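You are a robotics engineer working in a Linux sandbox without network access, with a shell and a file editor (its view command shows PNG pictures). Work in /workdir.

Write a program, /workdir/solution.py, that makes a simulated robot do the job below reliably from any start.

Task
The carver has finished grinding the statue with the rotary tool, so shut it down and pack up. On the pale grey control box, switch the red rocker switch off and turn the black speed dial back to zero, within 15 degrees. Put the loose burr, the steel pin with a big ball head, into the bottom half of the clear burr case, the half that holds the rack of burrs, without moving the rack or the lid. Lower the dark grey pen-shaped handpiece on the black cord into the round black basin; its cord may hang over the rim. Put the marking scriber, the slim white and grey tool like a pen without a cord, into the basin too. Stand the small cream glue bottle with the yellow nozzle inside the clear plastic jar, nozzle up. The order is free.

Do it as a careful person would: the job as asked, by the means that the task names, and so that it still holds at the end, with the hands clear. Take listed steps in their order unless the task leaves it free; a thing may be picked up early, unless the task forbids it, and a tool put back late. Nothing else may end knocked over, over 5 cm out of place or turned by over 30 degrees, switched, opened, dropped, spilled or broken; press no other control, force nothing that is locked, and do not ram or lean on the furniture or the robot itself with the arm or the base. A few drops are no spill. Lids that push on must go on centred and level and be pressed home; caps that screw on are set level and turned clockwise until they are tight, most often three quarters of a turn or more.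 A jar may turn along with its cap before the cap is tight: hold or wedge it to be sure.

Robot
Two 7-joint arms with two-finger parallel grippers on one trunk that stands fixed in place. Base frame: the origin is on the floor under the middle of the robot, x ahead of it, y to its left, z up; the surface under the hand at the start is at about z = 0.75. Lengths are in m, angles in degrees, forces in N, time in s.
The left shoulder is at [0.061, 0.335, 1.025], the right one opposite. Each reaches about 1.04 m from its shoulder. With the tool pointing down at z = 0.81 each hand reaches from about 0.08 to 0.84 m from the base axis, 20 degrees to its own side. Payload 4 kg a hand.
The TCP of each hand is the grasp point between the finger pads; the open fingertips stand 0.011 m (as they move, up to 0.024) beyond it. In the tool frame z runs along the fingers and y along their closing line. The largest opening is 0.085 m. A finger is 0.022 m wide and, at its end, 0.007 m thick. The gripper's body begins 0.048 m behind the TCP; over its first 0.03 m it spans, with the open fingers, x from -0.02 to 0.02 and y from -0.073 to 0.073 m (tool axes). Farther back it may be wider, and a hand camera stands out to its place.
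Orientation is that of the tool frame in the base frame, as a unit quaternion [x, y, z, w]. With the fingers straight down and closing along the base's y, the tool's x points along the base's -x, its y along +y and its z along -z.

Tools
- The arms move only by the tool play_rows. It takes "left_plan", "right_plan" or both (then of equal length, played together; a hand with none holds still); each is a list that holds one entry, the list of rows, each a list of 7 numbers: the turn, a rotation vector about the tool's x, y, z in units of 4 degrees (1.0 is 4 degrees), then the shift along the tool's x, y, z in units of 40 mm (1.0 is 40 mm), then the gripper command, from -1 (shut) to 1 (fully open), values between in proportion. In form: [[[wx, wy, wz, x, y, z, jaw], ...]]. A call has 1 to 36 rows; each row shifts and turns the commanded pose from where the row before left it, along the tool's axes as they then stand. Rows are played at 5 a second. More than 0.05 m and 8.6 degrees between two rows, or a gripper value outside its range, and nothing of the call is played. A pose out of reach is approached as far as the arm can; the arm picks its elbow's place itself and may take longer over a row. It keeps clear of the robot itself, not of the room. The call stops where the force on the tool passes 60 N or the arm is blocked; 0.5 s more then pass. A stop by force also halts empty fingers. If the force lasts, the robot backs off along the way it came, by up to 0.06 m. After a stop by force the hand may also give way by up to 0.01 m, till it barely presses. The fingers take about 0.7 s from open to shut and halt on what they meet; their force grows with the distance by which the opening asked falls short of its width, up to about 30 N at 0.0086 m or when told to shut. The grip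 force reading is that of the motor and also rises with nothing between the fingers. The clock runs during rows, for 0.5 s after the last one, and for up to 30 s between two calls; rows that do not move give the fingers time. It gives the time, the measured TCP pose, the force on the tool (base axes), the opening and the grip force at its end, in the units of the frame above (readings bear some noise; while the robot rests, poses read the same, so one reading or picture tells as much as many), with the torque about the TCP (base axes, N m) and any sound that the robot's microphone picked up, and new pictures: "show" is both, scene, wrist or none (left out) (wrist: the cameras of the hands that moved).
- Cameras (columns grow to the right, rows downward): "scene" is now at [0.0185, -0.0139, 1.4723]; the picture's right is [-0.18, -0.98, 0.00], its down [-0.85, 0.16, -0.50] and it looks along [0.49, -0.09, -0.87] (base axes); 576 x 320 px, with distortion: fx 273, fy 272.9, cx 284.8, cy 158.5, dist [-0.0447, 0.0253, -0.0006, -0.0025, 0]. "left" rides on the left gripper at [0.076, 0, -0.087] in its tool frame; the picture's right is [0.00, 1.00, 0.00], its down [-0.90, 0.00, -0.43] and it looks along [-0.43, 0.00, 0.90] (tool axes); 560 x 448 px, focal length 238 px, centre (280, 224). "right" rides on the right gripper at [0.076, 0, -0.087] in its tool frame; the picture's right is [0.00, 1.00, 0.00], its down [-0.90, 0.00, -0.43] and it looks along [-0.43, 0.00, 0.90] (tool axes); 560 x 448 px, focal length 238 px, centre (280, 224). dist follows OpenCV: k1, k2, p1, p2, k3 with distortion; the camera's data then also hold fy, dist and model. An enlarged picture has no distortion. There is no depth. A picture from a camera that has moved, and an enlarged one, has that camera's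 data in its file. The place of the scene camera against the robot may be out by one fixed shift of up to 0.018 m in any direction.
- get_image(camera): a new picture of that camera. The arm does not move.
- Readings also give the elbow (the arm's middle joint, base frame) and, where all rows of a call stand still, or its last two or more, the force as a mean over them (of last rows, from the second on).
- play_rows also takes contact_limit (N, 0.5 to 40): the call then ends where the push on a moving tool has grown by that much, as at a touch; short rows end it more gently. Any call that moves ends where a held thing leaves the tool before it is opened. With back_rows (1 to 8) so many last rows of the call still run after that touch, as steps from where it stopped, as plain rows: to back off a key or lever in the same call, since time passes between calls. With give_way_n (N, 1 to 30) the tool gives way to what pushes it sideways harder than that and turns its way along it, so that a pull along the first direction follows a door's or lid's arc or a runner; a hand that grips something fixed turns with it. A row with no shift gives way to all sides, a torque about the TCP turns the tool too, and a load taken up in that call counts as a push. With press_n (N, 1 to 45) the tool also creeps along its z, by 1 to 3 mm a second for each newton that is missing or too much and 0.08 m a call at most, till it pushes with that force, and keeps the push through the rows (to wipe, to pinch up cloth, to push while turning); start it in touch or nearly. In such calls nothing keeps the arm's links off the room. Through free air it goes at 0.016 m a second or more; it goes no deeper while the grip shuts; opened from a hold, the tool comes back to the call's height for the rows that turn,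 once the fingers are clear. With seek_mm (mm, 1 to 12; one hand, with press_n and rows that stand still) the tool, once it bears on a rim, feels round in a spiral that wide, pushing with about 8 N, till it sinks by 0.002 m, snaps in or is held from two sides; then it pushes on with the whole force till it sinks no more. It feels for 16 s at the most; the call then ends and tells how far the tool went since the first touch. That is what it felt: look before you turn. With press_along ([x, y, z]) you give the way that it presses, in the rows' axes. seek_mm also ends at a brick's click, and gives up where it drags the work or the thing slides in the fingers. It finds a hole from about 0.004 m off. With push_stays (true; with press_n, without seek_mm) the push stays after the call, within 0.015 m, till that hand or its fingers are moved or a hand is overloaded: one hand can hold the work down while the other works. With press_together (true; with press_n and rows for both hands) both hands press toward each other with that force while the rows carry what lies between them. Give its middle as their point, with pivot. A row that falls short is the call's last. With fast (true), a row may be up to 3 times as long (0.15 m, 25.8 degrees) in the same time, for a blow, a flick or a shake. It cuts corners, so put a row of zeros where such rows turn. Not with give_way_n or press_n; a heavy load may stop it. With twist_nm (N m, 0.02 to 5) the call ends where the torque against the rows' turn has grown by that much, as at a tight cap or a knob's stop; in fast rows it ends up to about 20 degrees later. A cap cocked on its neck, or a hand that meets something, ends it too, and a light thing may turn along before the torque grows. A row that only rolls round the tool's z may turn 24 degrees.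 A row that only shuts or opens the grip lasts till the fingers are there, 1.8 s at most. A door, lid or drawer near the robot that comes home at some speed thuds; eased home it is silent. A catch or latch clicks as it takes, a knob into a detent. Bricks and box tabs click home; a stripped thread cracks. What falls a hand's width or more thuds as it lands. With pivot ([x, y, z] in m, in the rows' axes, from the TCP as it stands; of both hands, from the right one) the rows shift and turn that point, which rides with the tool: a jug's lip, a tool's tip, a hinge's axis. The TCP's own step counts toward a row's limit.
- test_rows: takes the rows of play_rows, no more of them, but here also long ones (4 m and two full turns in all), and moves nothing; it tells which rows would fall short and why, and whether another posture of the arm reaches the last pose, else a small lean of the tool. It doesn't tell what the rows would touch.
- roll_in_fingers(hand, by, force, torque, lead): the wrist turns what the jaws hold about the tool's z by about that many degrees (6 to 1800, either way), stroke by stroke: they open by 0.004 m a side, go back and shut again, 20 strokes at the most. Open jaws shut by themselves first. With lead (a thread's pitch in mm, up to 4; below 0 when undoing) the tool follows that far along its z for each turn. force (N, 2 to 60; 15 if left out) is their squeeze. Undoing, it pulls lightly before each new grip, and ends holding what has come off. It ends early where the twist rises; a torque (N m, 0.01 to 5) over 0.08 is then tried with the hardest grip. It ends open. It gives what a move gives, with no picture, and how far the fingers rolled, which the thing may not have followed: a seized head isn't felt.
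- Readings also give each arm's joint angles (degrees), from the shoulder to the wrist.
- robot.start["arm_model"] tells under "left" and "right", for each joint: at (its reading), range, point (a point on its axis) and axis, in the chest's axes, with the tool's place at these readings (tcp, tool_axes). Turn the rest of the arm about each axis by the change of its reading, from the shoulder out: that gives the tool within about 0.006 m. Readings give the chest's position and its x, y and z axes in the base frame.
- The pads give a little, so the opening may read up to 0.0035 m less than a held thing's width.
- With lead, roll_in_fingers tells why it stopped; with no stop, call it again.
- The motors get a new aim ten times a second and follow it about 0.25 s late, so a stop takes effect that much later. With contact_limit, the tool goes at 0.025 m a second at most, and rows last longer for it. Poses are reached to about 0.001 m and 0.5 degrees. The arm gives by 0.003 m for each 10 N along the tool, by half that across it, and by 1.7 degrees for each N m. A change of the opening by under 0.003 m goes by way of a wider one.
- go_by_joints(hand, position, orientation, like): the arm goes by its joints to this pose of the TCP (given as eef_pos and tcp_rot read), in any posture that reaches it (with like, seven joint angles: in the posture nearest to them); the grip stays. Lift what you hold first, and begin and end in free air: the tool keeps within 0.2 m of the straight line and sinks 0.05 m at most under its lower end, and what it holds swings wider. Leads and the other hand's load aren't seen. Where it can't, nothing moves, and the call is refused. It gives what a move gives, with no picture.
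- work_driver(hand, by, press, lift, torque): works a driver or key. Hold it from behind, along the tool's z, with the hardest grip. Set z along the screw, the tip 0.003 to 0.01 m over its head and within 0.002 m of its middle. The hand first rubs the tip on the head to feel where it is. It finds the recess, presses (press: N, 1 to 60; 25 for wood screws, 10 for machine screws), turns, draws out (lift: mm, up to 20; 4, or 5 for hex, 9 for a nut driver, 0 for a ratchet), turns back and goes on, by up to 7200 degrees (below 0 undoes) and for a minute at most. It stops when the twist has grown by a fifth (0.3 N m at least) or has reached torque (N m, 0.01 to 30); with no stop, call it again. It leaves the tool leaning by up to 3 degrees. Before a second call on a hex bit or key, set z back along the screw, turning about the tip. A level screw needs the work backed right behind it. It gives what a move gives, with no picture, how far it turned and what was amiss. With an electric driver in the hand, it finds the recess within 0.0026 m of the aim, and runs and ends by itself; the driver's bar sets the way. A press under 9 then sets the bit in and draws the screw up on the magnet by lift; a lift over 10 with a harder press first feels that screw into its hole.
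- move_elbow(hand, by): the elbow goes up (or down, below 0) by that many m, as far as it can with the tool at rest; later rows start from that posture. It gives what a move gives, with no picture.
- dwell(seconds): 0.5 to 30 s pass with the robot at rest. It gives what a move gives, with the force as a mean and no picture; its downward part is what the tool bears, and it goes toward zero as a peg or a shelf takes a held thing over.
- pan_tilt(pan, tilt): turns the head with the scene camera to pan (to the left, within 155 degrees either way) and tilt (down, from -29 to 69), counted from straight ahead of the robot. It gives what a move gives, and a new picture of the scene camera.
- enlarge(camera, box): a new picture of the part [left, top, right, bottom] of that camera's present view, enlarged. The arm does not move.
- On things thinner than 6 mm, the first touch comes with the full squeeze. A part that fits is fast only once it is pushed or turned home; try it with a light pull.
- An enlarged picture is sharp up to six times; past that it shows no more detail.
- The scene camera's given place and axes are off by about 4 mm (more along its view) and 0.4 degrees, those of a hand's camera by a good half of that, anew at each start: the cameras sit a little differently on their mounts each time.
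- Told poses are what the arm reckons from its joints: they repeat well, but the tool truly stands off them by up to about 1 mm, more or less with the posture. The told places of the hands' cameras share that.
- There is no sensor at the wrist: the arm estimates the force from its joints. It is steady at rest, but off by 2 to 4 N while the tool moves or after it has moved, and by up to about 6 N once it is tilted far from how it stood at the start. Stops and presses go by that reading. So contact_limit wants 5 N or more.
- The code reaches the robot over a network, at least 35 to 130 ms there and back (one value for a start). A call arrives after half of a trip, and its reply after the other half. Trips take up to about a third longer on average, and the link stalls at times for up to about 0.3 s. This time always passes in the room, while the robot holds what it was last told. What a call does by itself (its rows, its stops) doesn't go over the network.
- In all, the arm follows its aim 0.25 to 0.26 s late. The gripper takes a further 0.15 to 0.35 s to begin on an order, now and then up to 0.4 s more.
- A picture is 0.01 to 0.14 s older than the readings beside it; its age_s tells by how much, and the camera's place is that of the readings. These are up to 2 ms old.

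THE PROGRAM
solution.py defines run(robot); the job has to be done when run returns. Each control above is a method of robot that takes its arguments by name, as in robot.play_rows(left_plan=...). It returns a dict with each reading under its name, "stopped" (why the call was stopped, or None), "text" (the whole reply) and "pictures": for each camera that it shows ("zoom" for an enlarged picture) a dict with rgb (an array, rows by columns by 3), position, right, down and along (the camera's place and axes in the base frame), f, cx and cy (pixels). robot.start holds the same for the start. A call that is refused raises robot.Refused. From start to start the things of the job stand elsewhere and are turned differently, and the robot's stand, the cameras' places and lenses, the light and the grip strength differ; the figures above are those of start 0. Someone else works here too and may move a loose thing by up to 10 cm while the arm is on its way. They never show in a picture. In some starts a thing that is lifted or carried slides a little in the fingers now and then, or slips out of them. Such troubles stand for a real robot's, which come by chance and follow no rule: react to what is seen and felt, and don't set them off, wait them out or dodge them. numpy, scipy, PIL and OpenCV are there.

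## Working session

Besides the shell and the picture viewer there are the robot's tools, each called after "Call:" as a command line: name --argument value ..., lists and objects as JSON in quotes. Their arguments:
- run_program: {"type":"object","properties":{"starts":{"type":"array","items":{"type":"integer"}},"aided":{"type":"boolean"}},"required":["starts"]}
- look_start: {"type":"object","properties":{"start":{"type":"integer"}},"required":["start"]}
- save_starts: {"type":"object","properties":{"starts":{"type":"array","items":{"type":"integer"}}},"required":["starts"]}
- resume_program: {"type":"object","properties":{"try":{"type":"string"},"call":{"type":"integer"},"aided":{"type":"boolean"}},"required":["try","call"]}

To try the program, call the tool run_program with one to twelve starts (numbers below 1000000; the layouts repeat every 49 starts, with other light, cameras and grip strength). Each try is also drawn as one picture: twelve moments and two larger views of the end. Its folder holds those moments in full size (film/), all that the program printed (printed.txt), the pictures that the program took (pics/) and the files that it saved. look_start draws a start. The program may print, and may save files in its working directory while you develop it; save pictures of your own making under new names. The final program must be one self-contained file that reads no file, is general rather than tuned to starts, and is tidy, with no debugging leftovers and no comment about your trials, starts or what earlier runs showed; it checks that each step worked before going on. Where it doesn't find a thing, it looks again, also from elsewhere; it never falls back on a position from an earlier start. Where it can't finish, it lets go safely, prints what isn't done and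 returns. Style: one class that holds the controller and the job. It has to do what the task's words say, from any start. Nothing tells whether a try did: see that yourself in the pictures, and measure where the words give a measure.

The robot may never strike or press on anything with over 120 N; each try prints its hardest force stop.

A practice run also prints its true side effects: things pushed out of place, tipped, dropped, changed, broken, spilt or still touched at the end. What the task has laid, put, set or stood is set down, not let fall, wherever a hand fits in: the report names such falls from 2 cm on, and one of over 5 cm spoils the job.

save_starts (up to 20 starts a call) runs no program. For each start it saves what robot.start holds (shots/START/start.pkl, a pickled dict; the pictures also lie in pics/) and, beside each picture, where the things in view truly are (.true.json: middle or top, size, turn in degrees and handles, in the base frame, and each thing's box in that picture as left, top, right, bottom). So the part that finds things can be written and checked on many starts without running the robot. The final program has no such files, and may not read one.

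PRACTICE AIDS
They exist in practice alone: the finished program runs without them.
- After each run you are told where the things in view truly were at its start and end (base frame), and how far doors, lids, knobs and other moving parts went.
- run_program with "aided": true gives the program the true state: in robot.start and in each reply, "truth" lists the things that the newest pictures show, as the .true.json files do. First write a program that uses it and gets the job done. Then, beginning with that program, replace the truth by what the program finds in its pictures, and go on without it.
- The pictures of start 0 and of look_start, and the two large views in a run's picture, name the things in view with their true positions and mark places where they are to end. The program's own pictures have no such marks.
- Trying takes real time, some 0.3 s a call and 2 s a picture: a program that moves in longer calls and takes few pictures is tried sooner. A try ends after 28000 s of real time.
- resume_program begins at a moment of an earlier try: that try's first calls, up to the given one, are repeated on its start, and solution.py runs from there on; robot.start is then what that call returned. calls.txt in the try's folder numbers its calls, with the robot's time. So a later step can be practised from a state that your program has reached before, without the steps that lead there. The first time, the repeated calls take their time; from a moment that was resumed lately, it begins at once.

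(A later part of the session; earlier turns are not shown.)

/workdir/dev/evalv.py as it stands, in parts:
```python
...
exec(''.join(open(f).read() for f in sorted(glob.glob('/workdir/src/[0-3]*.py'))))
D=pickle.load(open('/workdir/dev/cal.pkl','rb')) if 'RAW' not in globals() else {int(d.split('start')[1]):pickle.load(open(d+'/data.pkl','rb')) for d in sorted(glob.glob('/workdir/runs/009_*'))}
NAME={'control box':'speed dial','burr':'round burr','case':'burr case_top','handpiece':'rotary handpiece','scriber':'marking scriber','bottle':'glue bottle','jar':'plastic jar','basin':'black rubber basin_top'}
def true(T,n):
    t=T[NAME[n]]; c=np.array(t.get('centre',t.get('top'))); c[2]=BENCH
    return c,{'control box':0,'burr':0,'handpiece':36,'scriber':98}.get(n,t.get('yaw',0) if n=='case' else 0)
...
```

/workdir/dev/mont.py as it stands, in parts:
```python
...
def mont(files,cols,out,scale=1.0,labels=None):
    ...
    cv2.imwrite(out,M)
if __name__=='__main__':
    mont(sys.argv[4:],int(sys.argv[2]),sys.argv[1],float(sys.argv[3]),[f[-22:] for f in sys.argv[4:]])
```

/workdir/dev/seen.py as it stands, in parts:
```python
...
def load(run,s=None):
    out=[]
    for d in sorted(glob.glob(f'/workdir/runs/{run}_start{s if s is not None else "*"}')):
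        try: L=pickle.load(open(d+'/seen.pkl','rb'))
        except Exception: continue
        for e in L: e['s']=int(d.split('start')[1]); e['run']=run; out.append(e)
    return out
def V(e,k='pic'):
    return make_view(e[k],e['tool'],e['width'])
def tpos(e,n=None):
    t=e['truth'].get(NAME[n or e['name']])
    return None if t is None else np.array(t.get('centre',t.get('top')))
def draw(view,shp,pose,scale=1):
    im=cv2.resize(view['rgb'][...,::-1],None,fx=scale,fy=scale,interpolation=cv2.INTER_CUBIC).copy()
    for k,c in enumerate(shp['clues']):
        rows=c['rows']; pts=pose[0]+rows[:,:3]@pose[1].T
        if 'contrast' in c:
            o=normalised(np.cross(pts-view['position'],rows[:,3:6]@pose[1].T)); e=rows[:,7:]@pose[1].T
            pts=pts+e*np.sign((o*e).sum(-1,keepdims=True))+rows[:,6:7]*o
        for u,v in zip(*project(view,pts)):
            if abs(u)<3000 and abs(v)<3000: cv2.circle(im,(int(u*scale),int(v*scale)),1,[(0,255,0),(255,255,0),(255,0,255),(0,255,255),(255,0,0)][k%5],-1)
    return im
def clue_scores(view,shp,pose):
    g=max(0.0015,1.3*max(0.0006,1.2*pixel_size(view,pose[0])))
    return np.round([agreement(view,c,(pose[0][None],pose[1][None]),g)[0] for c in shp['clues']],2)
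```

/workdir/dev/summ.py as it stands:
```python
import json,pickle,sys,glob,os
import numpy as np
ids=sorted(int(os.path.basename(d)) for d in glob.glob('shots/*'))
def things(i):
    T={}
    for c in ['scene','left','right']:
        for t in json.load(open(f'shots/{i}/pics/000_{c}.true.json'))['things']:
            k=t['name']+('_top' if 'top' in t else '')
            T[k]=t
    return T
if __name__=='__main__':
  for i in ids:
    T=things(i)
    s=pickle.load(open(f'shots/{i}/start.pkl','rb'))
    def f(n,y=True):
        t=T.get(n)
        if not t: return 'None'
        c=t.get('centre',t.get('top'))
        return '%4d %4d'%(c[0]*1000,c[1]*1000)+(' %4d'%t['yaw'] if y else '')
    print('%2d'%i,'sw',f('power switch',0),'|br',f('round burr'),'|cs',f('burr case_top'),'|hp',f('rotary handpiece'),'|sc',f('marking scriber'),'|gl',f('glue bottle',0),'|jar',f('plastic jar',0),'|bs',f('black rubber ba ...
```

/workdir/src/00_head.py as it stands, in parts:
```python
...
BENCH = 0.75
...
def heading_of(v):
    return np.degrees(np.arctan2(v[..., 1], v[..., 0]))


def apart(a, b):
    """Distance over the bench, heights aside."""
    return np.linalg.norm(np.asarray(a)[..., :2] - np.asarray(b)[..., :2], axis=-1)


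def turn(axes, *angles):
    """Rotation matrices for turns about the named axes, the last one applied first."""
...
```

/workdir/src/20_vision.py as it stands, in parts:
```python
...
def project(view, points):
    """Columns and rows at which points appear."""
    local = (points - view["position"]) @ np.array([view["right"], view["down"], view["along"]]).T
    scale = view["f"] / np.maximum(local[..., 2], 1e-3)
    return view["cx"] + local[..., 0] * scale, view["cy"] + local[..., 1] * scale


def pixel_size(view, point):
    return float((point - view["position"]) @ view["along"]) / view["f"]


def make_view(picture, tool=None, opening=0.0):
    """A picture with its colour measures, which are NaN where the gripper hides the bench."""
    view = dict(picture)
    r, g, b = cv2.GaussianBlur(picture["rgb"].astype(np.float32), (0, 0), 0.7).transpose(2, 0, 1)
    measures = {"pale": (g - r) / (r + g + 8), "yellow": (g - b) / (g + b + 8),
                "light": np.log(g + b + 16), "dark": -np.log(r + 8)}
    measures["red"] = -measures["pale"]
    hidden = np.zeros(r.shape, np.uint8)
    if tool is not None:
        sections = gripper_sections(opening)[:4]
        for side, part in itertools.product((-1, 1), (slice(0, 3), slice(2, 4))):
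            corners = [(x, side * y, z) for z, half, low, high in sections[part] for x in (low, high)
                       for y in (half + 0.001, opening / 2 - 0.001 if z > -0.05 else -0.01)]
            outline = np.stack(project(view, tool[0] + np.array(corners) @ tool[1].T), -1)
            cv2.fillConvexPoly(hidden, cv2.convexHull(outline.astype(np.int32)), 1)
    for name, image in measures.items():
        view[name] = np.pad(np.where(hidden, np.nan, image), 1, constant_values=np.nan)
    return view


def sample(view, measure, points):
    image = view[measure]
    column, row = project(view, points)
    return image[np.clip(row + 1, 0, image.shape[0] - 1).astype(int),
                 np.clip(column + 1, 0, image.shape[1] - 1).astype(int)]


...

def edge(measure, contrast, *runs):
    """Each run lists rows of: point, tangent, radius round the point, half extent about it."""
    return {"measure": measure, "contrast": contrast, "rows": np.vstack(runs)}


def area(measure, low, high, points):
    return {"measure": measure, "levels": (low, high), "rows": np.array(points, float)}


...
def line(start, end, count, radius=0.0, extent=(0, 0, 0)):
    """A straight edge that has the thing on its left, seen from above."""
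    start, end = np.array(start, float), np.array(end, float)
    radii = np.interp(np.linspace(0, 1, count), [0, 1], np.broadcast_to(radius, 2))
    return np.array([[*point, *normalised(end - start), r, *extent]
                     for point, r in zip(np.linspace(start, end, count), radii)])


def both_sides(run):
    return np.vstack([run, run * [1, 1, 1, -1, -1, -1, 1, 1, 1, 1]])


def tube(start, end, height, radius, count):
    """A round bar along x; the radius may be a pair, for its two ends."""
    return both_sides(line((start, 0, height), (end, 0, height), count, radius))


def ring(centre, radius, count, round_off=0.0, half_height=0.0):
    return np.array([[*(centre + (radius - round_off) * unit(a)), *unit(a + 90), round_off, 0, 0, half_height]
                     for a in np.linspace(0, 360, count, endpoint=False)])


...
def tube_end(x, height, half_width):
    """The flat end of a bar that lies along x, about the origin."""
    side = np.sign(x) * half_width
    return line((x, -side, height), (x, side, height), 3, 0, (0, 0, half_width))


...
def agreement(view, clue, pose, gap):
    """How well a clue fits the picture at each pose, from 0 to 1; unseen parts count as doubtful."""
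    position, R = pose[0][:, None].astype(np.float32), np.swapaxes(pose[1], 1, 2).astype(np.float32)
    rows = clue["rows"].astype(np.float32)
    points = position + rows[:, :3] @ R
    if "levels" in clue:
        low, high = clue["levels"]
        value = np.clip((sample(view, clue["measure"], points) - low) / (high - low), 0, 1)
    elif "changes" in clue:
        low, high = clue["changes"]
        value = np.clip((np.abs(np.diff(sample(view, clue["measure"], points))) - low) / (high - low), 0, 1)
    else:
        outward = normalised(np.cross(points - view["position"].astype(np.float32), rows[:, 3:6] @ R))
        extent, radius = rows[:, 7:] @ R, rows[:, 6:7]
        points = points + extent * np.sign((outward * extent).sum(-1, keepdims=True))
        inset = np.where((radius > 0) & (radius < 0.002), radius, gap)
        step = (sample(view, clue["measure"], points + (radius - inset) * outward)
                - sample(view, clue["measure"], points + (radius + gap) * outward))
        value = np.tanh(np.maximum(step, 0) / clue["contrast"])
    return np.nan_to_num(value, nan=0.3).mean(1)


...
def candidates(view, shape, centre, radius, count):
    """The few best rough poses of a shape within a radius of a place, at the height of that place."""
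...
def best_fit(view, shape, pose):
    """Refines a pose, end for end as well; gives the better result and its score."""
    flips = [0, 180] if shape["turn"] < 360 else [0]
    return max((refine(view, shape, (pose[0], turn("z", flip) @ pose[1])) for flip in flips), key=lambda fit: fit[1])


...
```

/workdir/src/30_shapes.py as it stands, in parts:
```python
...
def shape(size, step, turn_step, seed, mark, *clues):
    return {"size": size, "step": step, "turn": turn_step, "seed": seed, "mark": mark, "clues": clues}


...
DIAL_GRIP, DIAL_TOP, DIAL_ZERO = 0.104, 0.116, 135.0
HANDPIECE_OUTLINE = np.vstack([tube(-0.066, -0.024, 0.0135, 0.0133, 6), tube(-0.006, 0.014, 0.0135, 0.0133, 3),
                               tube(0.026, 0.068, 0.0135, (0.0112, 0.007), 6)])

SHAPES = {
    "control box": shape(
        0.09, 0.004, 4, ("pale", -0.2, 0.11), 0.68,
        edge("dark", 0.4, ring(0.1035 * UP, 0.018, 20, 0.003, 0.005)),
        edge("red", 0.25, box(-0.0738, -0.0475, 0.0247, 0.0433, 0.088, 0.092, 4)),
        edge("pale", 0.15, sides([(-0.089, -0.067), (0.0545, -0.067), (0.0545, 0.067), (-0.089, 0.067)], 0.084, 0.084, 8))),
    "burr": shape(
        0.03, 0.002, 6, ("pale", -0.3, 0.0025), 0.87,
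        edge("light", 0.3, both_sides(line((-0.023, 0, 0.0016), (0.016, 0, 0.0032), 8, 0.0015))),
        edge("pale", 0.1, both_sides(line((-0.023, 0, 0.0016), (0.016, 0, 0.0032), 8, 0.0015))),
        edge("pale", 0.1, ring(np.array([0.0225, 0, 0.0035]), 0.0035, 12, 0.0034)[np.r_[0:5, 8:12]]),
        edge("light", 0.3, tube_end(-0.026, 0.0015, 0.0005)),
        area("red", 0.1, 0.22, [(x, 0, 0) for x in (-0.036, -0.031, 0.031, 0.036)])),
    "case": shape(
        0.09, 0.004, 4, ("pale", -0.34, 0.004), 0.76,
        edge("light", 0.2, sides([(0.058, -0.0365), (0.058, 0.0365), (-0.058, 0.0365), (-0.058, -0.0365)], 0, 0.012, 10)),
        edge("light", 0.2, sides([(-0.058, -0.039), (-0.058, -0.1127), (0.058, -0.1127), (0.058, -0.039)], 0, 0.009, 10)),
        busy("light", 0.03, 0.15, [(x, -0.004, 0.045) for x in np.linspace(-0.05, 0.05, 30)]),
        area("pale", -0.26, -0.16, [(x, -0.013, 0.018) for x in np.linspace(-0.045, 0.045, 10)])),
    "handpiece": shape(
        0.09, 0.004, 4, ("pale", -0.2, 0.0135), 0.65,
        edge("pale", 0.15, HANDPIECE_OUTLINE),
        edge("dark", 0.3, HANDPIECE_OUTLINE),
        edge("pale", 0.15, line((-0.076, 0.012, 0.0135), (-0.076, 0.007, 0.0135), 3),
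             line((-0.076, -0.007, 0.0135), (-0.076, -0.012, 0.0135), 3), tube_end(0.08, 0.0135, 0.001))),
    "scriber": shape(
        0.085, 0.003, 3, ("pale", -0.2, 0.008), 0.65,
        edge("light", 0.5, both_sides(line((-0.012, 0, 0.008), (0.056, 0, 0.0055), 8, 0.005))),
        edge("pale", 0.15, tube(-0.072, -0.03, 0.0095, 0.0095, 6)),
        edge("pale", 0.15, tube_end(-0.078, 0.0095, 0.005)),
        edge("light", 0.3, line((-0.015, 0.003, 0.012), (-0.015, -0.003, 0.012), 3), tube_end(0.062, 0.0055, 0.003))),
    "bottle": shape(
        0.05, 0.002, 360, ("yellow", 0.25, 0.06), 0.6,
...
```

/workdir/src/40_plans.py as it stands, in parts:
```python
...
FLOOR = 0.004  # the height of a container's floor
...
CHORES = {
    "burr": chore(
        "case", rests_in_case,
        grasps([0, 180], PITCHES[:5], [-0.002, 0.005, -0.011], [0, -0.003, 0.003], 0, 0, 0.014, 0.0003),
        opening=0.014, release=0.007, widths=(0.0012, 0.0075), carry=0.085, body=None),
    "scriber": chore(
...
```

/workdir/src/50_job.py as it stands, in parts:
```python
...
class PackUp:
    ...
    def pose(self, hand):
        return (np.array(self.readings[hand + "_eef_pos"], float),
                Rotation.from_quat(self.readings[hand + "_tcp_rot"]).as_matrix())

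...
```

View /workdir/view/a.png

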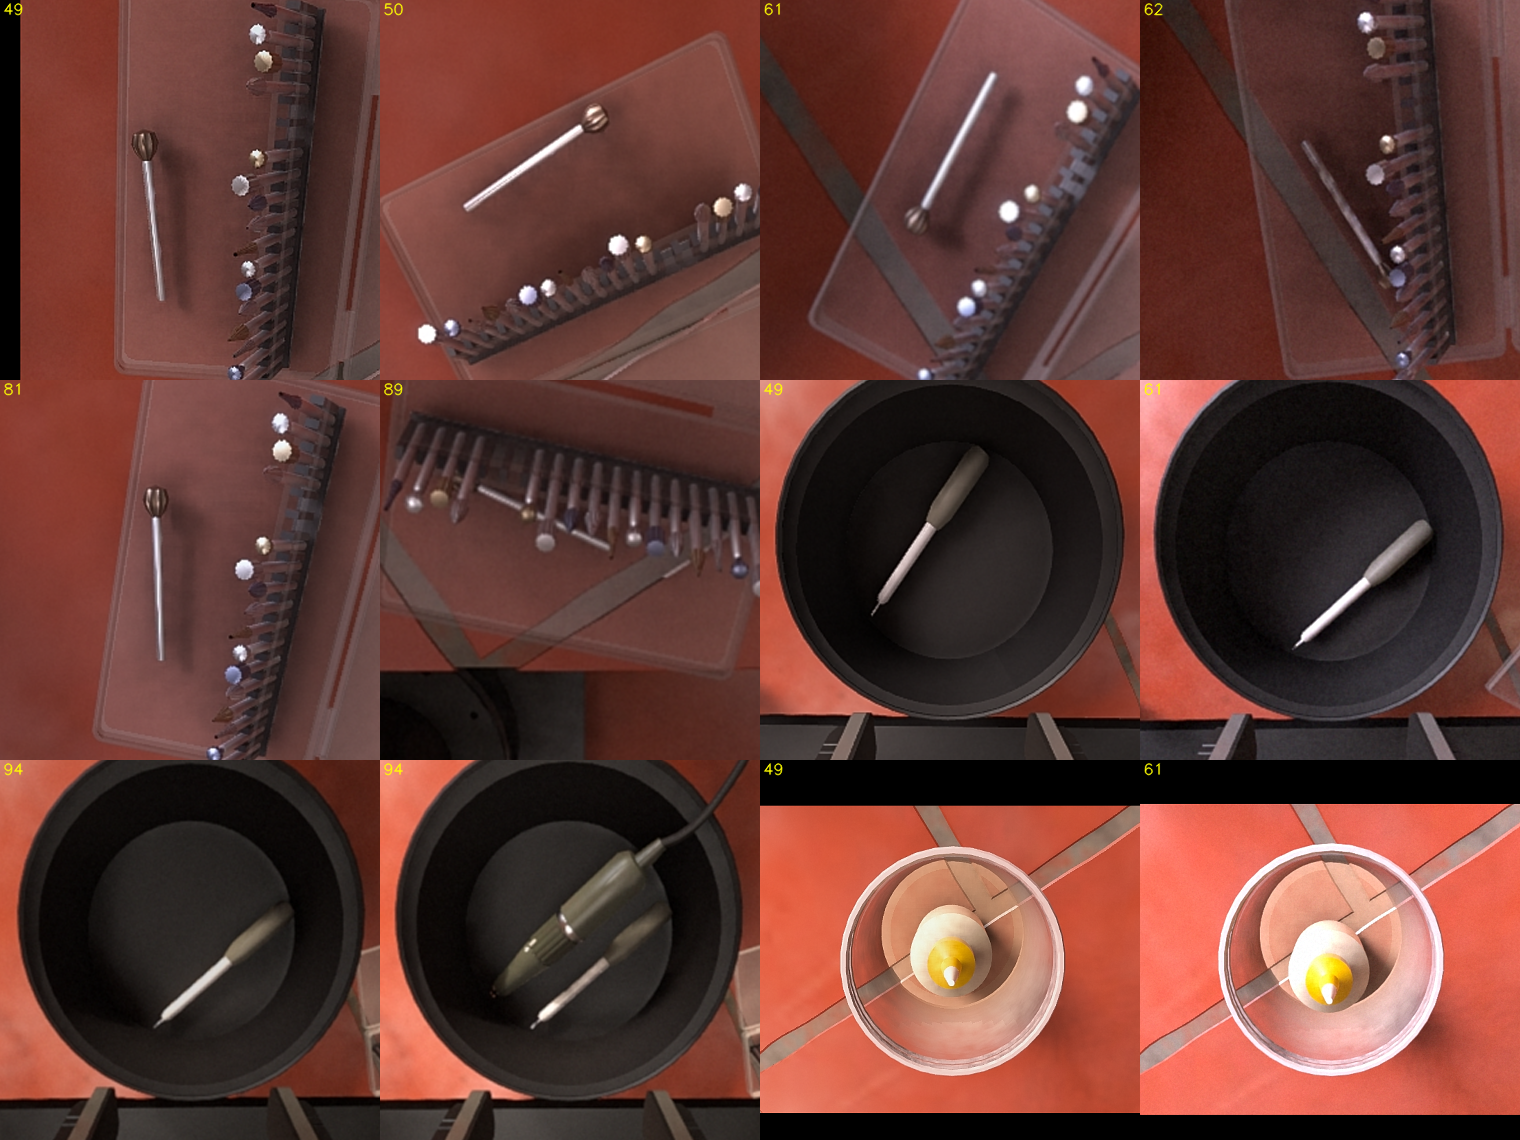

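```bash
cd /workdir/dev && cat t5.py; cat t8.py; python3 - <<'EOF'
import pickle
D=pickle.load(open('cal.pkl','rb'))
e=D[0][0]; print(e.keys()); print([x['tag'] for x in D[0]])
EOF
```

```text
exec(open('/workdir/dev/evalv.py').read())
USE={'control box':['B'],'burr':['A','hburr'],'case':['A','hcase'],'handpiece':['D'],'scriber':['D','hscr'],'bottle':['C','hglue'],'jar':['C','hjar','hglue'],'basin':['C','hbasin','A']}
for n in sys.argv[1:]:
    shp=SHAPES[n]; ims=[]; lab=[]
    for tag in USE[n]:
        for s in sorted(D):
            e=[e for e in D[s] if e['tag']==tag][0]; c,h=true(e['truth'],n); v=V(e); z=V(e,n)
            t=time.time(); cs=candidates(v,shp,np.r_[e['P'][:2],BENCH] if tag[0]!='h' else c+[.03,.03,0],0.3 if tag[0]!='h' else 0.13,4); t=time.time()-t
            res=[refine(v,shp,p) for p in cs]
            txt=' '.join(f"{'*' if apart(p[0],c)<0.008 else ''}{sc:.2f}" for p,sc in res)
            good=[p for p,sc in res if apart(p[0],c)<0.008]
            p0=good[0] if good else (c,turn('z',h))
            w=z or v; p,sc=refine(w,shp,p0)
            print(n,tag,s,f"{t:.1f}s [{txt}] {'zoom' if z else 'full'} {sc:.2f}",clue_scores(w,shp,p),'err',np.round((p[0]-c)[:2]*1000,1),round(wrapped(heading_of(p[1][:,0])-h),1))
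            ims.append(draw(w,shp,p)); lab.append(f"{s} {tag}")
    mont(ims,4,f'view/{n.replace(" ","_")}.png',0.85,lab)
exec(open('/workdir/dev/evalv.py').read())
exec(open('/workdir/src/40_plans.py').read())
os=__import__('os'); os.chdir('/workdir')
from summ import things
name=sys.argv[1]
for i in range(49):
    T=things(i); P={}
    for n in BULK:
        if NAME.get(n) in T: c,h=true(T,n); P[n]=(c,turn('z',h))
    if name=='fallen bottle': P[name]=(P.pop('bottle')[0],turn('z',i*37))
    job=CHORES[name]
    if name not in P or job['target'] not in P: print(i,'missing'); continue
    obs=np.vstack([p[0]+BULK[n]@p[1].T for n,p in P.items() if n!=name])
    rests=job['rests'](P[job['target']],heading_of(P['control box'][0]-P['basin'][0]))
    t=time.time(); out=[]
    for hand in (['right','left'] if name=='burr' else ['left']):
        c,g=best_grasp(hand,job,P[name],rests,obs,[]); cr,tool=best_rest(hand,job,g,rests,obs); G=compose(P[name],g)
        f=lambda p:f"y{yaw_and_lean(p[1])[0]:.0f} l{np.degrees(np.linalg.norm(yaw_and_lean(p[1])[1])):.0f} s{strain(hand,p):.1f} c{clearance((p[0][None],p[1][None]),job['release'],obs)[0]*1000:.0f}"
        loc=compose(inverse(P[job['target']]),compose(tool,inverse(g)))
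        out.append(f"{hand[0]} {c:.1f} pick {f(G)} rest {f(tool)} at {np.round(loc[0]*1000).astype(int)}")
    print(i,f"{time.time()-t:.1f}s",' | '.join(out))Traceback (most recent call last):
  File "<stdin>", line 3, in <module>
KeyError: 0
```

```bash
cd /workdir/dev && cat > ev.py <<'EOF'
# usage: ev.py shape-name [runs...] : true / best false scores over all logged wide pictures
from seen import *
from multiprocessing import Pool
HEAD={'control box':0,'burr':0,'handpiece':36,'scriber':98}
def pictures(runs):
    out=[]
    if '009' in runs:
        D=pickle.load(open('/workdir/dev/cal.pkl','rb'))
        for s in D:
            for e in D[s]: out.append(dict(s=s,n=e['tag'],name=None,pic=e['pic'],tool=(e['P'],e['R']),width=e['width'],truth=e['truth'],held=None,zoom=None))
    for r in runs:
        if r=='009': continue
        last=None
        for e in load(r):
            key=(e['s'],tuple(e['pic']['position']))
            if key!=last: out.append(e)
            last=key
    return out
def job(i):
    e=P[i]; v=V(e); base=name.replace('stowed ',''); shp=SHAPES[name]
    c=tpos(e,base)
    if c is None: return None
    stowed=name.startswith('stowed') ; cont=tpos(e,CHORES[base]['target']) if base in CHORES else None
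    inside=cont is not None and apart(c,cont)<0.06 and c[2]<0.82
    g=np.r_[c[:2],BENCH]; u,w=project(v,g[None]); d=np.linalg.norm(g-v['position'])
    vis=30<u[0]<530 and 30<w[0]<330 and d<0.5 and c[2]<0.81 and not np.isnan(sample(v,'pale',g[None])[0]) and (inside==stowed or base=='bottle')
    if stowed:
        u,w=project(v,cont[None])
        if not(60<u[0]<500 and 60<w[0]<300 and np.linalg.norm(cont-v['position'])<0.36) or e['held']: return None
        cen,rad=np.r_[cont[:2],BENCH+FLOOR],0.06
    else: cen,rad=np.r_[v['position'][:2],BENCH],0.32
    res=[best_fit(v,shp,p) for p in candidates(v,shp,cen,rad,5)]
    tr=[(sc,p) for p,sc in res if apart(p[0],c)<0.012]; fa=[(sc,p) for p,sc in res if apart(p[0],c)>=(0.03 if c[2]<0.82 else 0)]
    key=lambda x:x[0]
    return i,vis,max(tr,key=key) if tr else (0,(g,turn('z',HEAD.get(base,0)))),max(fa,key=key) if fa else (0,None),c
def crop(v,shp,p,size=250):
    im=draw(v,shp,p,3); u,w=project(v,p[0][None]); h=1.4*shp['size']/pixel_size(v,p[0])*3
    k=size/2/h; return cv2.warpAffine(im,np.array([[k,0,size/2-u[0]*3*k],[0,k,size/2-w[0]*3*k]]),(size,size),flags=cv2.INTER_AREA)
if __name__=='__main__':
    name=sys.argv[1]; runs=sys.argv[2:] or ['009','010']; P=pictures(runs)
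    step=int(__import__('os').environ.get('STEP',1))
    with Pool(2) as pool: R=[r for r in pool.map(job,range(0,len(P),step),4) if r]
    T=sorted([r for r in R if r[1]],key=lambda r:r[2][0]); F=sorted([r for r in R if r[3][1] is not None],key=lambda r:-r[3][0])
    print(name,len(R),'pictures; true',len(T),np.round([r[2][0] for r in T[:12]],2),'median',round(np.median([r[2][0] for r in T]),2) if T else None,'| false',np.round([r[3][0] for r in F[:8]],2))
    ims=[];lab=[]
    for r in T[:12]:
        e=P[r[0]]; v=V(e); ims.append(crop(v,SHAPES[name],r[2][1])); lab.append(f"T{e['s']}#{e['n']} {r[2][0]:.2f}")
        if len(ims)<7: print(' ',lab[-1],clue_scores(v,SHAPES[name],r[2][1]),np.round((r[2][1][0]-r[4])[:2]*1000,1))
    for k,r in enumerate(F[:6]):
        e=P[r[0]]; v=V(e); ims.append(crop(v,SHAPES[name],r[3][1])); lab.append(f"F{e['s']}#{e['n']} {r[3][0]:.2f}")
        if k<4: print(' ',lab[-1],clue_scores(v,SHAPES[name],r[3][1]))
    mont(ims,6,f'/workdir/view/{name.replace(" ","_")}.png',1,lab)
EOF
cd /workdir && python3 - <<'EOF'
import re
p='src/30_shapes.py'; s=open(p).read()
old=s[s.index('    "burr": shape('):s.index('    "case": shape(')]
new='''    "burr": shape(
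        0.03, 0.002, 6, ("pale", -0.3, 0.0025), 0.87,
        edge("light", 0.3, BURR_SHANK),
        edge("pale", 0.1, BURR_SHANK),
        edge("pale", 0.1, BURR_BALL[[2, 3, 4, 8, 9, 10]]),
        edge("pale", 0.1, BURR_BALL[[11, 0, 1]]),
        edge("light", 0.3, tube_end(-0.026, 0.0015, 0.0005)),
        edge("pale", 0.1, tube_end(-0.026, 0.0015, 0.0005)),
        area("red", 0.1, 0.22, [(x, 0, 0) for x in (-0.036, -0.031, 0.031, 0.036)])),
    "stowed burr": shape(
        0.03, 0.002, 6, ("pale", -0.3, 0.0025), 0.7,
        edge("light", 0.2, BURR_SHANK[:8]),
        edge("light", 0.2, BURR_SHANK[8:])),
'''
s=s.replace(old,new)
old=s[s.index('    "handpiece": shape('):s.index('    "scriber": shape(')]
new='''    "handpiece": shape(
        0.09, 0.004, 4, ("pale", -0.24, 0.0135), 0.65,
        area("pale", -0.26, -0.18, line((-0.066, 0, 0.02), (0.06, 0, 0.02), 8)[:, :3]),
        edge("dark", 0.3, HANDPIECE_REAR),
        edge("dark", 0.3, HANDPIECE_FRONT),
        edge("dark", 0.3, line((-0.076, 0.012, 0.0135), (-0.076, 0.007, 0.0135), 3),
             line((-0.076, -0.007, 0.0135), (-0.076, -0.012, 0.0135), 3))),
    "stowed handpiece": shape(
        0.09, 0.004, 4, ("pale", -0.24, 0.03), 0.6,
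        edge("light", 0.2, tube(-0.062, -0.022, 0.038, 0.0133, 6)),
        edge("light", 0.2, tube(-0.006, 0.014, 0.026, 0.0133, 3), tube(0.026, 0.06, 0.015, (0.0112, 0.0075), 5))),
'''
s=s.replace(old,new)
s=s.replace('''    "bottle": shape(''','''    "stowed scriber": shape(
        0.085, 0.003, 3, ("pale", -0.2, 0.008), 0.65,
        edge("light", 0.7, SCRIBER_SHAFT),
        edge("light", 0.2, SCRIBER_GRIP)),
    "bottle": shape(''',1)
s=s.replace('both_sides(line((-0.012, 0, 0.008), (0.056, 0, 0.0055), 8, 0.005))','SCRIBER_SHAFT').replace('tube(-0.072, -0.03, 0.0095, 0.0095, 6)','SCRIBER_GRIP')
old=s[s.index('HANDPIECE_OUTLINE = '):s.index('SHAPES = {')]
new='''BURR_SHANK = both_sides(line((-0.023, 0, 0.0016), (0.016, 0, 0.0032), 8, 0.0015))
BURR_BALL = ring(np.array([0.0225, 0, 0.0035]), 0.0035, 12, 0.0034)
HANDPIECE_REAR = tube(-0.066, -0.024, 0.0135, 0.0133, 6)
HANDPIECE_FRONT = np.vstack([tube(-0.006, 0.014, 0.0135, 0.0133, 3), tube(0.026, 0.068, 0.0135, (0.0112, 0.007), 6)])
SCRIBER_SHAFT = both_sides(line((-0.012, 0, 0.008), (0.056, 0, 0.0055), 8, 0.005))
SCRIBER_GRIP = tube(-0.072, -0.03, 0.0095, 0.0095, 6)

'''
s=s.replace(old,new)
open(p,'w').write(s)
EOF
cd dev; time python3 ev.py handpiece
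```

```text
handpiece 307 pictures; true 71 [0.62 0.63 0.63 0.65 0.66 0.66 0.66 0.68 0.68 0.71 0.72 0.72] median 0.81 | false [0.88 0.87 0.85 0.82 0.81 0.81 0.79 0.79]
  T61#121 0.62 [0.92 0.59 0.53 0.51] [-2.  -6.7]
  T61#116 0.63 [1.   0.55 0.68 0.42] [2.2 1.3]
  T62#101 0.63 [1.   0.57 0.56 0.49] [-0.  -3.3]
  T62#109 0.65 [0.97 0.62 0.55 0.54] [-2.1 -6.1]
  T81#101 0.66 [1.   0.72 0.79 0.32] [-3.  -2.6]
  T61#9 0.66 [1.   0.62 0.65 0.47] [ 0.  -0.6]
  F18#C 0.88 [1.   0.94 0.73 0.86]
  F89#4 0.87 [1.   0.93 0.77 0.81]
  F58#4 0.85 [1.   0.9  0.7  0.82]
  F58#97 0.82 [0.81 0.99 0.58 0.97]
real	2m53.266s
user	5m41.082s
sys	0m1.451s
```

View /workdir/view/handpiece.png

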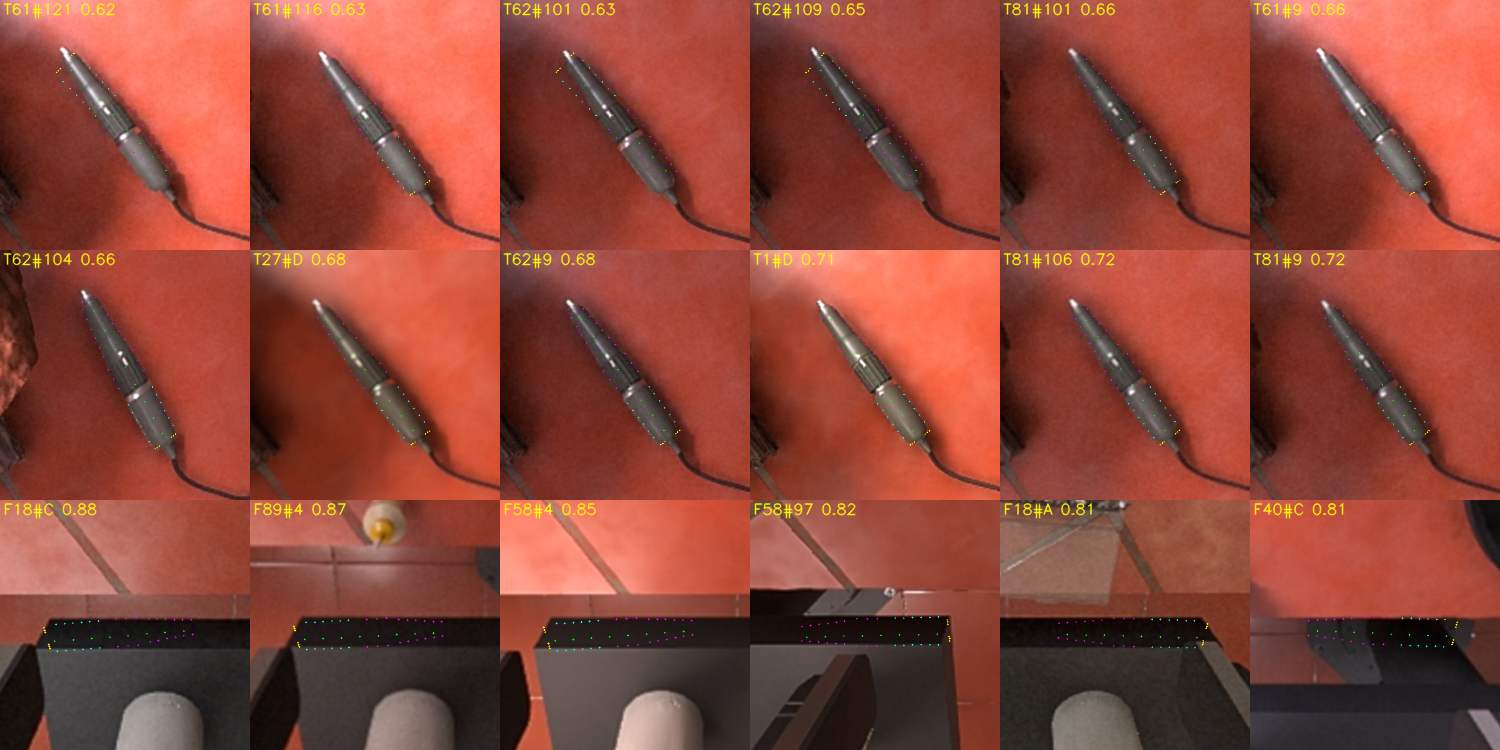

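```bash
cd /workdir && python3 - <<'EOF'
p='src/20_vision.py'; s=open(p).read()
s=s.replace('''    measures["red"] = -measures["pale"]
''','''    measures["red"] = -measures["pale"]
    measures["dull"] = (np.minimum(g, 110) - r) / (r + np.minimum(g, 110) + 8)  # neither red nor glaring
''')
s=s.replace('''def edge(measure, contrast, *runs):
    """Each run lists rows of: point, tangent, radius round the point, half extent about it."""
    return {"measure": measure, "contrast": contrast, "rows": np.vstack(runs)}''','''def edge(measure, contrast, *runs, inset=0.0):
    """Each run lists rows of: point, tangent, radius round the point, half extent about it."""
    return {"measure": measure, "contrast": contrast, "rows": np.vstack(runs), "inset": inset}''')
s=s.replace("np.where((radius > 0) & (radius < 0.002), radius, gap)","np.where((radius > 0) & (radius < 0.002), radius, max(gap, clue[\"inset\"]))")
open(p,'w').write(s)
p='src/30_shapes.py'; s=open(p).read()
old=s[s.index('    "handpiece": shape('):s.index('    "stowed handpiece": shape(')]
new='''    "handpiece": shape(
        0.09, 0.004, 4, ("pale", -0.24, 0.0135), 0.65,
        edge("dull", 0.15, HANDPIECE_REAR, inset=0.004),
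        edge("dull", 0.15, HANDPIECE_FRONT, inset=0.003),
        edge("dark", 0.3, HANDPIECE_REAR, HANDPIECE_FRONT),
        edge("dull", 0.15, line((-0.076, 0.012, 0.0135), (-0.076, 0.007, 0.0135), 3),
             line((-0.076, -0.007, 0.0135), (-0.076, -0.012, 0.0135), 3), inset=0.004)),
'''
s=s.replace(old,new)
open(p,'w').write(s)
EOF
cd dev; time python3 ev.py handpiece; python3 - <<'EOF'
import json,glob
for f in glob.glob('/workdir/shots/0/pics/*.true.json'):
    d=json.load(open(f)); d=d if isinstance(d,list) else d.get('things',d)
    for t in d:
        c=t.get('centre')
        if c and 'foot_top_z' in t and t['foot_top_z'][1]>0.8 and 'burr' not in t['name']: print(f[-18:-10],t['name'],c,t['size'],t['yaw'],t['foot_top_z'])
EOF
```

```text
handpiece 307 pictures; true 71 [0.6  0.62 0.63 0.66 0.67 0.67 0.69 0.69 0.71 0.71 0.72 0.72] median 0.82 | false [0.87 0.79 0.78 0.77 0.77 0.76 0.76 0.74]
  T89#96 0.60 [0.57 0.58 0.93 0.41] [ 0.8 -0.2]
  T89#123 0.62 [0.47 0.66 0.94 0.52] [3.5 3.2]
  T89#113 0.63 [0.45 0.71 0.93 0.53] [0.4 1.2]
  T2#hscr 0.66 [0.62 0.57 0.97 0.56] [1.  0.4]
  T89#118 0.67 [0.52 0.81 0.95 0.49] [0.9 1.1]
  T4#hscr 0.67 [0.64 0.66 0.95 0.52] [ 2.2 -0.7]
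  F89#18 0.87 [0.87 0.86 0.84 0.91]
  F40#B 0.79 [0.76 0.79 0.73 0.9 ]
  F61#21 0.78 [0.87 0.73 0.65 0.93]
  F61#30 0.77 [0.86 0.72 0.61 0.92]
00_scene glue bottle [0.233, 0.228, 0.799] [0.035, 0.035, 0.098] -176.0 [0.75, 0.848]
00_scene plastic jar [0.4, 0.27, 0.797] [0.076, 0.074, 0.094] -90.0 [0.75, 0.844]
00_scene black rubber basin [0.34, -0.01, 0.786] [0.23, 0.224, 0.072] -90.0 [0.75, 0.822]
00_right glue bottle [0.233, 0.228, 0.799] [0.035, 0.035, 0.098] -176.0 [0.75, 0.848]
00_right plastic jar [0.4, 0.27, 0.797] [0.076, 0.074, 0.094] -90.0 [0.75, 0.844]
00_right black rubber basin [0.34, -0.01, 0.786] [0.23, 0.224, 0.072] -90.0 [0.75, 0.822]
000_left glue bottle [0.233, 0.228, 0.799] [0.035, 0.035, 0.098] -176.0 [0.75, 0.848]
000_left plastic jar [0.4, 0.27, 0.797] [0.076, 0.074, 0.094] -90.0 [0.75, 0.844]
000_left black rubber basin [0.34, -0.01, 0.786] [0.23, 0.224, 0.072] -90.0 [0.75, 0.822]
real	2m41.515s
user	5m16.704s
sys	0m1.598s
```

View /workdir/view/handpiece.png

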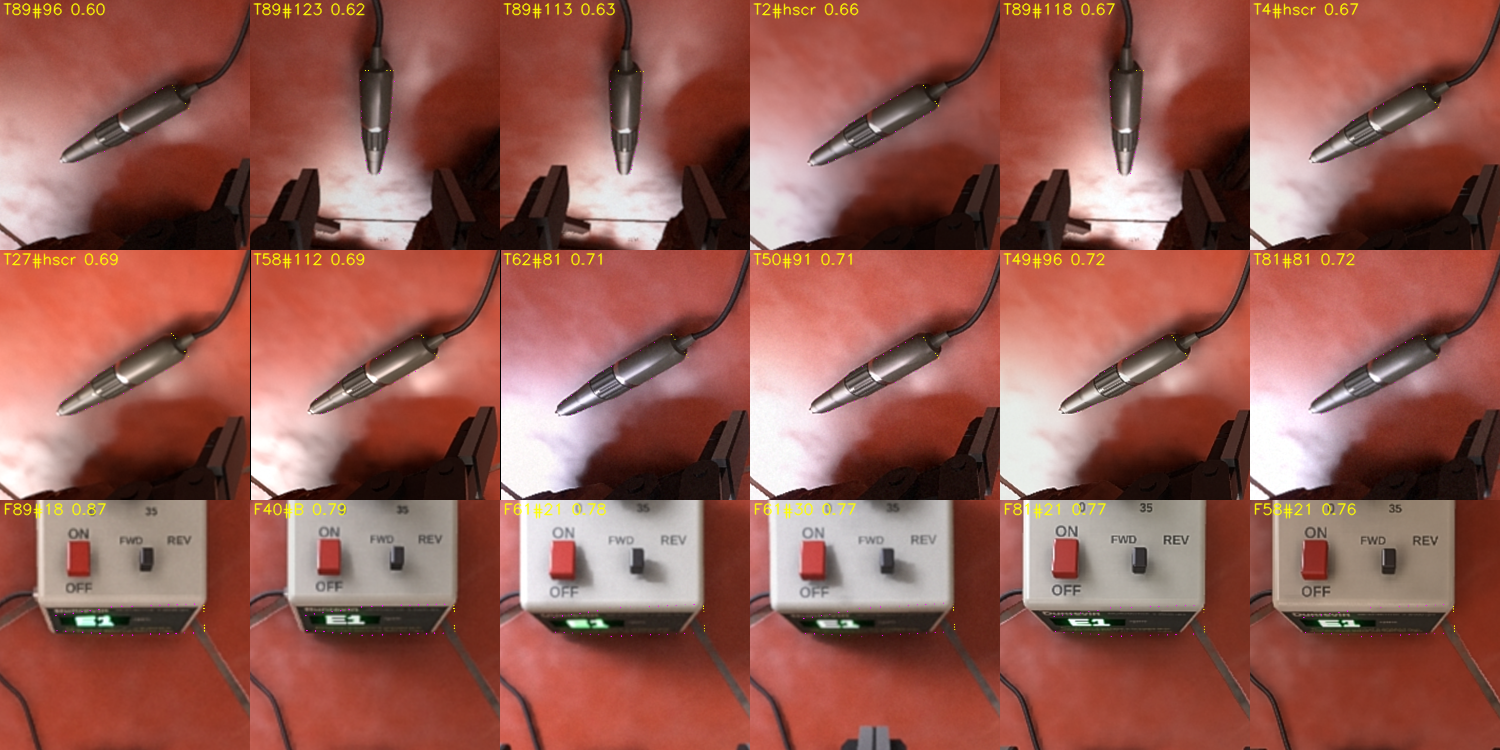

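```bash
cd /workdir && python3 - <<'EOF'
p='src/20_vision.py'; s=open(p).read()
s=s.replace('''    measures["dull"] = (np.minimum(g, 110) - r) / (r + np.minimum(g, 110) + 8)  # neither red nor glaring
''','')
s=s.replace('*runs, inset=0.0):','*runs):').replace(', "inset": inset}','}').replace('max(gap, clue["inset"]))','gap)')
open(p,'w').write(s)
p='src/30_shapes.py'; s=open(p).read()
old=s[s.index('    "handpiece": shape('):s.index('    "stowed handpiece": shape(')]
new='''    "handpiece": shape(
        0.09, 0.004, 4, ("pale", -0.2, 0.0135), 0.65,
        edge("pale", 0.15, HANDPIECE_OUTLINE),
        edge("dark", 0.3, HANDPIECE_OUTLINE),
        edge("pale", 0.15, line((-0.076, 0.012, 0.0135), (-0.076, 0.007, 0.0135), 3),
             line((-0.076, -0.007, 0.0135), (-0.076, -0.012, 0.0135), 3), tube_end(0.08, 0.0135, 0.001))),
'''
s=s.replace(old,new)
old=s[s.index('HANDPIECE_REAR = '):s.index('SCRIBER_SHAFT = ')]
new='''HANDPIECE_OUTLINE = np.vstack([tube(-0.066, -0.024, 0.0135, 0.0133, 6), tube(-0.006, 0.014, 0.0135, 0.0133, 3),
                               tube(0.026, 0.068, 0.0135, (0.0112, 0.007), 6)])
'''
s=s.replace(old,new)
open(p,'w').write(s)
EOF
cd dev; (for n in "stowed burr" "stowed scriber" "stowed handpiece" burr handpiece; do python3 ev.py "$n"; done > /workdir/view/ev1.txt 2>&1 &) ; sleep 420; cat /workdir/view/ev1.txt
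```

```text
stowed burr 22 pictures; true 7 [0.9  0.99 1.   1.   1.   1.   1.  ] median 1.0 | false [1.   1.   1.   1.   0.99 0.98 0.97 0.95]
  T89#92 0.90 [0.85 0.95] [-3.  -6.7]
  T49#92 0.99 [1.   0.99] [ 0.3 -0.7]
  T62#77 1.00 [1.   0.99] [3.5 4.3]
  T81#77 1.00 [1. 1.] [-1.2  0. ]
  T61#92 1.00 [1. 1.] [ 8.7 -3. ]
  T50#87 1.00 [1. 1.] [-2.8  7.5]
  F7#hburr 1.00 [1. 1.]
  F2#hburr 1.00 [1. 1.]
  F45#hcase 1.00 [0.99 1.  ]
  F27#hcase 1.00 [1.   0.99]
stowed scriber 20 pictures; true 10 [0.75 0.86 0.97 0.97 0.98 0.98 0.99 0.99 1.   1.  ] median 0.98 | false [0.69 0.6  0.56 0.55]
  T94#182 0.75 [0.87 0.64] [ 3.3 -2.8]
  T94#164 0.86 [0.94 0.79] [-2.2  4.5]
  T89#111 0.97 [0.96 0.98] [-1.8  2. ]
  T58#127 0.97 [0.97 0.98] [-1.   2.7]
  T50#106 0.98 [0.98 0.97] [-2.3  2.3]
  T81#96 0.98 [0.97 0.99] [-4.3  4. ]
  F62#96 0.69 [0.95 0.5 ]
  F94#182 0.60 [0.44 0.82]
  F81#96 0.56 [0.95 0.33]
  F50#106 0.55 [0.55 0.55]
stowed handpiece 20 pictures; true 1 [0.67] median 0.67 | false [0.69 0.69 0.68 0.65 0.64 0.64 0.63 0.61]
  T94#182 0.67 [0.65 0.69] [ 6.8 -3.8]
  F58#142 0.69 [0.73 0.65]
  F61#111 0.69 [0.65 0.72]
  F94#182 0.68 [0.6  0.76]
  F62#96 0.65 [0.62 0.7 ]
```

```bash
cd /workdir/dev && cat > v3.py <<'EOF'
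from seen import *
e=[e for e in load('010',94) if e['n']==182][0]; v=V(e); c=tpos(e,'handpiece'); t=e['truth']['rotary handpiece']; print(t)
ims=[]
for n in ('stowed handpiece',):
    shp=SHAPES[n]
    for p in candidates(v,shp,np.r_[tpos(e,'basin')[:2],BENCH+FLOOR],0.06,2):
        p,sc=best_fit(v,shp,p); im=draw(v,shp,p,3)[100:900,440:1240]; ims.append(cv2.convertScaleAbs(im,alpha=1.6)); print(sc,p[0],heading_of(p[1][:,0]))
mont(ims,2,'/workdir/view/a.png',0.9)
EOF
python3 v3.py; sleep 200; tail -n +22 /workdir/view/ev1.txt | tail -n +12
```

```text
{'name': 'rotary handpiece', 'centre': [0.347, 0.051, 0.785], 'size': [0.029, 0.027, 0.156], 'yaw': -159.0, 'tilt': 110, 'foot_top_z': [0.739, 0.83]}
0.6684028414640444 [0.366      0.03316667 0.754     ] 130.09014068289724
0.6692509972152885 [0.35383333 0.04716667 0.754     ] 130.40845056908103
```

View /workdir/view/a.png

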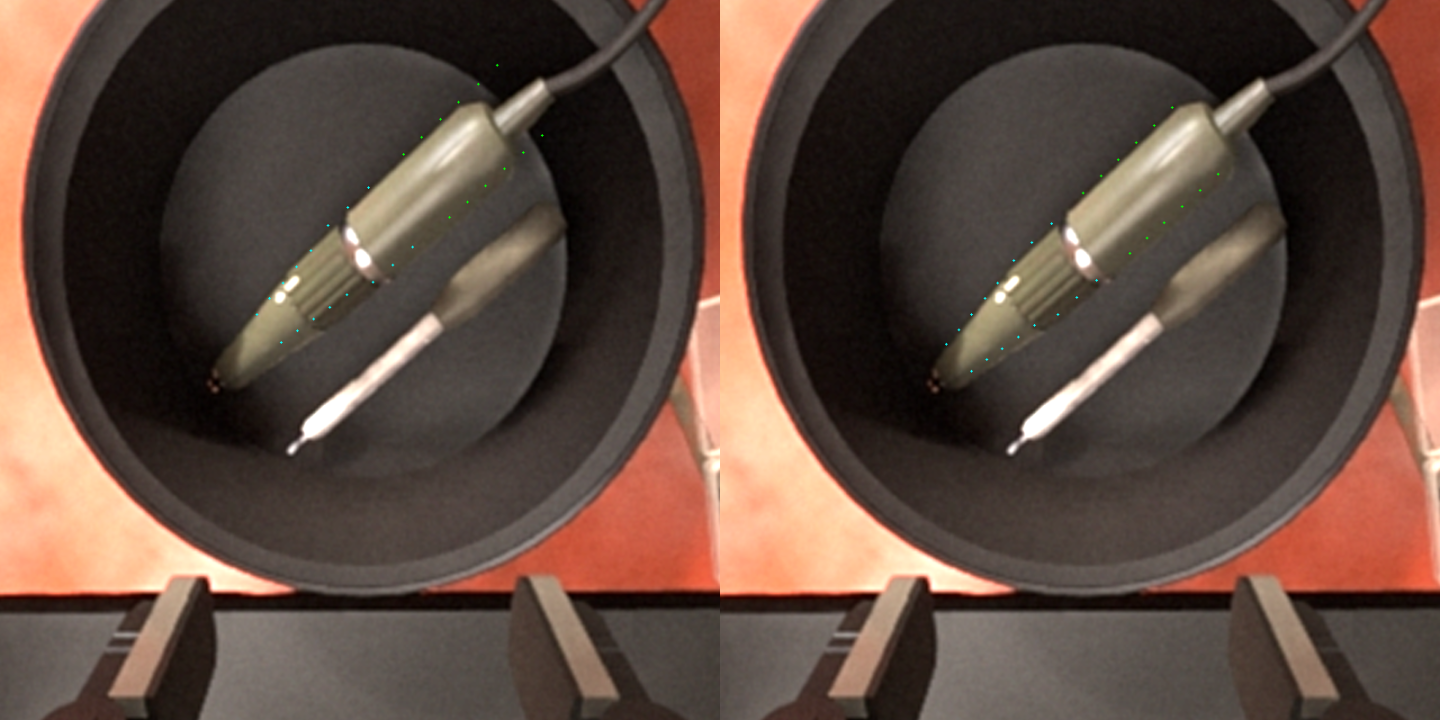

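```bash
cd /workdir/dev && tail -n 22 ../view/ev1.txt | grep -A30 '^burr'; cat > v4.py <<'EOF'
from seen import *
def patch(view,pose,xs,ys,z,step):
    x,y=np.meshgrid(np.arange(*xs,step),np.arange(*ys,step))
    pts=pose[0]+np.stack([x,y,z+0*x],-1)@pose[1].T
    return np.nan_to_num(sample(view,'light',pts),nan=0).astype(np.float32),x,y
def tophat(im,n): return cv2.morphologyEx(im,cv2.MORPH_TOPHAT,cv2.getStructuringElement(cv2.MORPH_ELLIPSE,(n,n)))
E=load('010'); ims=[];lab=[]
for e in E:
    if e['name']=='basin' and e['found'] and not e['held']:
        im,x,y=patch(V(e,'zoom'),e['found'],(-.1,.1),(-.1,.1),0.02,0.001); t=tophat(im,37); m=(t>0.4)&(np.hypot(x,y)<0.08)
        o=np.clip((im-3.2)*90,0,255).astype(np.uint8); o=cv2.cvtColor(o,cv2.COLOR_GRAY2BGR); o[m,1]=255
        ims.append(o); lab.append(f"{e['s']} {m.sum()/100:.0f}")
for e in E:
    if e['name']=='case' and e['found'] and not e['held']:
        im,x,y=patch(V(e,'zoom'),e['found'],(-.05,.05),(-.04,.06),0.006,0.0005); t=tophat(im,11); m=(t>0.3)&(y>-0.006)&(y<0.031)
        o=np.clip((im-4)*120,0,255).astype(np.uint8); o=cv2.cvtColor(o,cv2.COLOR_GRAY2BGR); o[m,1]=255
        ims.append(o); lab.append(f"{e['s']} {m.sum()/400:.2f}")
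mont(ims,8,'/workdir/view/a.png',1,lab)
EOF
python3 v4.py
```

```text
burr 307 pictures; true 40 [0.   0.   0.   0.   0.95 0.95 0.96 0.96 0.96 0.96 0.96 0.96] median 0.98 | false [0.92 0.92 0.92 0.92 0.91 0.9  0.9  0.89]
  T58#85 0.00 [0.12 0.03 0.04 0.12 0.   0.06 0.1 ] [0. 0.]
  T58#119 0.00 [0.08 0.04 0.02 0.02 0.06 0.02 0.22] [0. 0.]
  T58#127 0.00 [0.08 0.04 0.09 0.05 0.06 0.04 0.31] [0. 0.]
  T58#142 0.00 [0.1  0.06 0.04 0.   0.11 0.05 0.03] [0. 0.]
  T94#14 0.95 [0.98 0.94 0.96 0.96 0.9  0.87 1.  ] [ 0.2 -0.7]
  T1#A 0.95 [0.97 0.93 0.96 0.98 0.89 0.9  1.  ] [-0.8  1.7]
  F45#D 0.92 [0.99 0.93 1.   0.74 0.96 0.87 1.  ]
  F58#92 0.92 [0.76 0.98 0.98 0.83 0.93 0.99 1.  ]
  F58#81 0.92 [0.74 0.97 0.98 0.87 0.97 0.98 0.96]
  F2#B 0.92 [0.98 0.94 0.99 0.76 0.92 0.84 1.  ]
```

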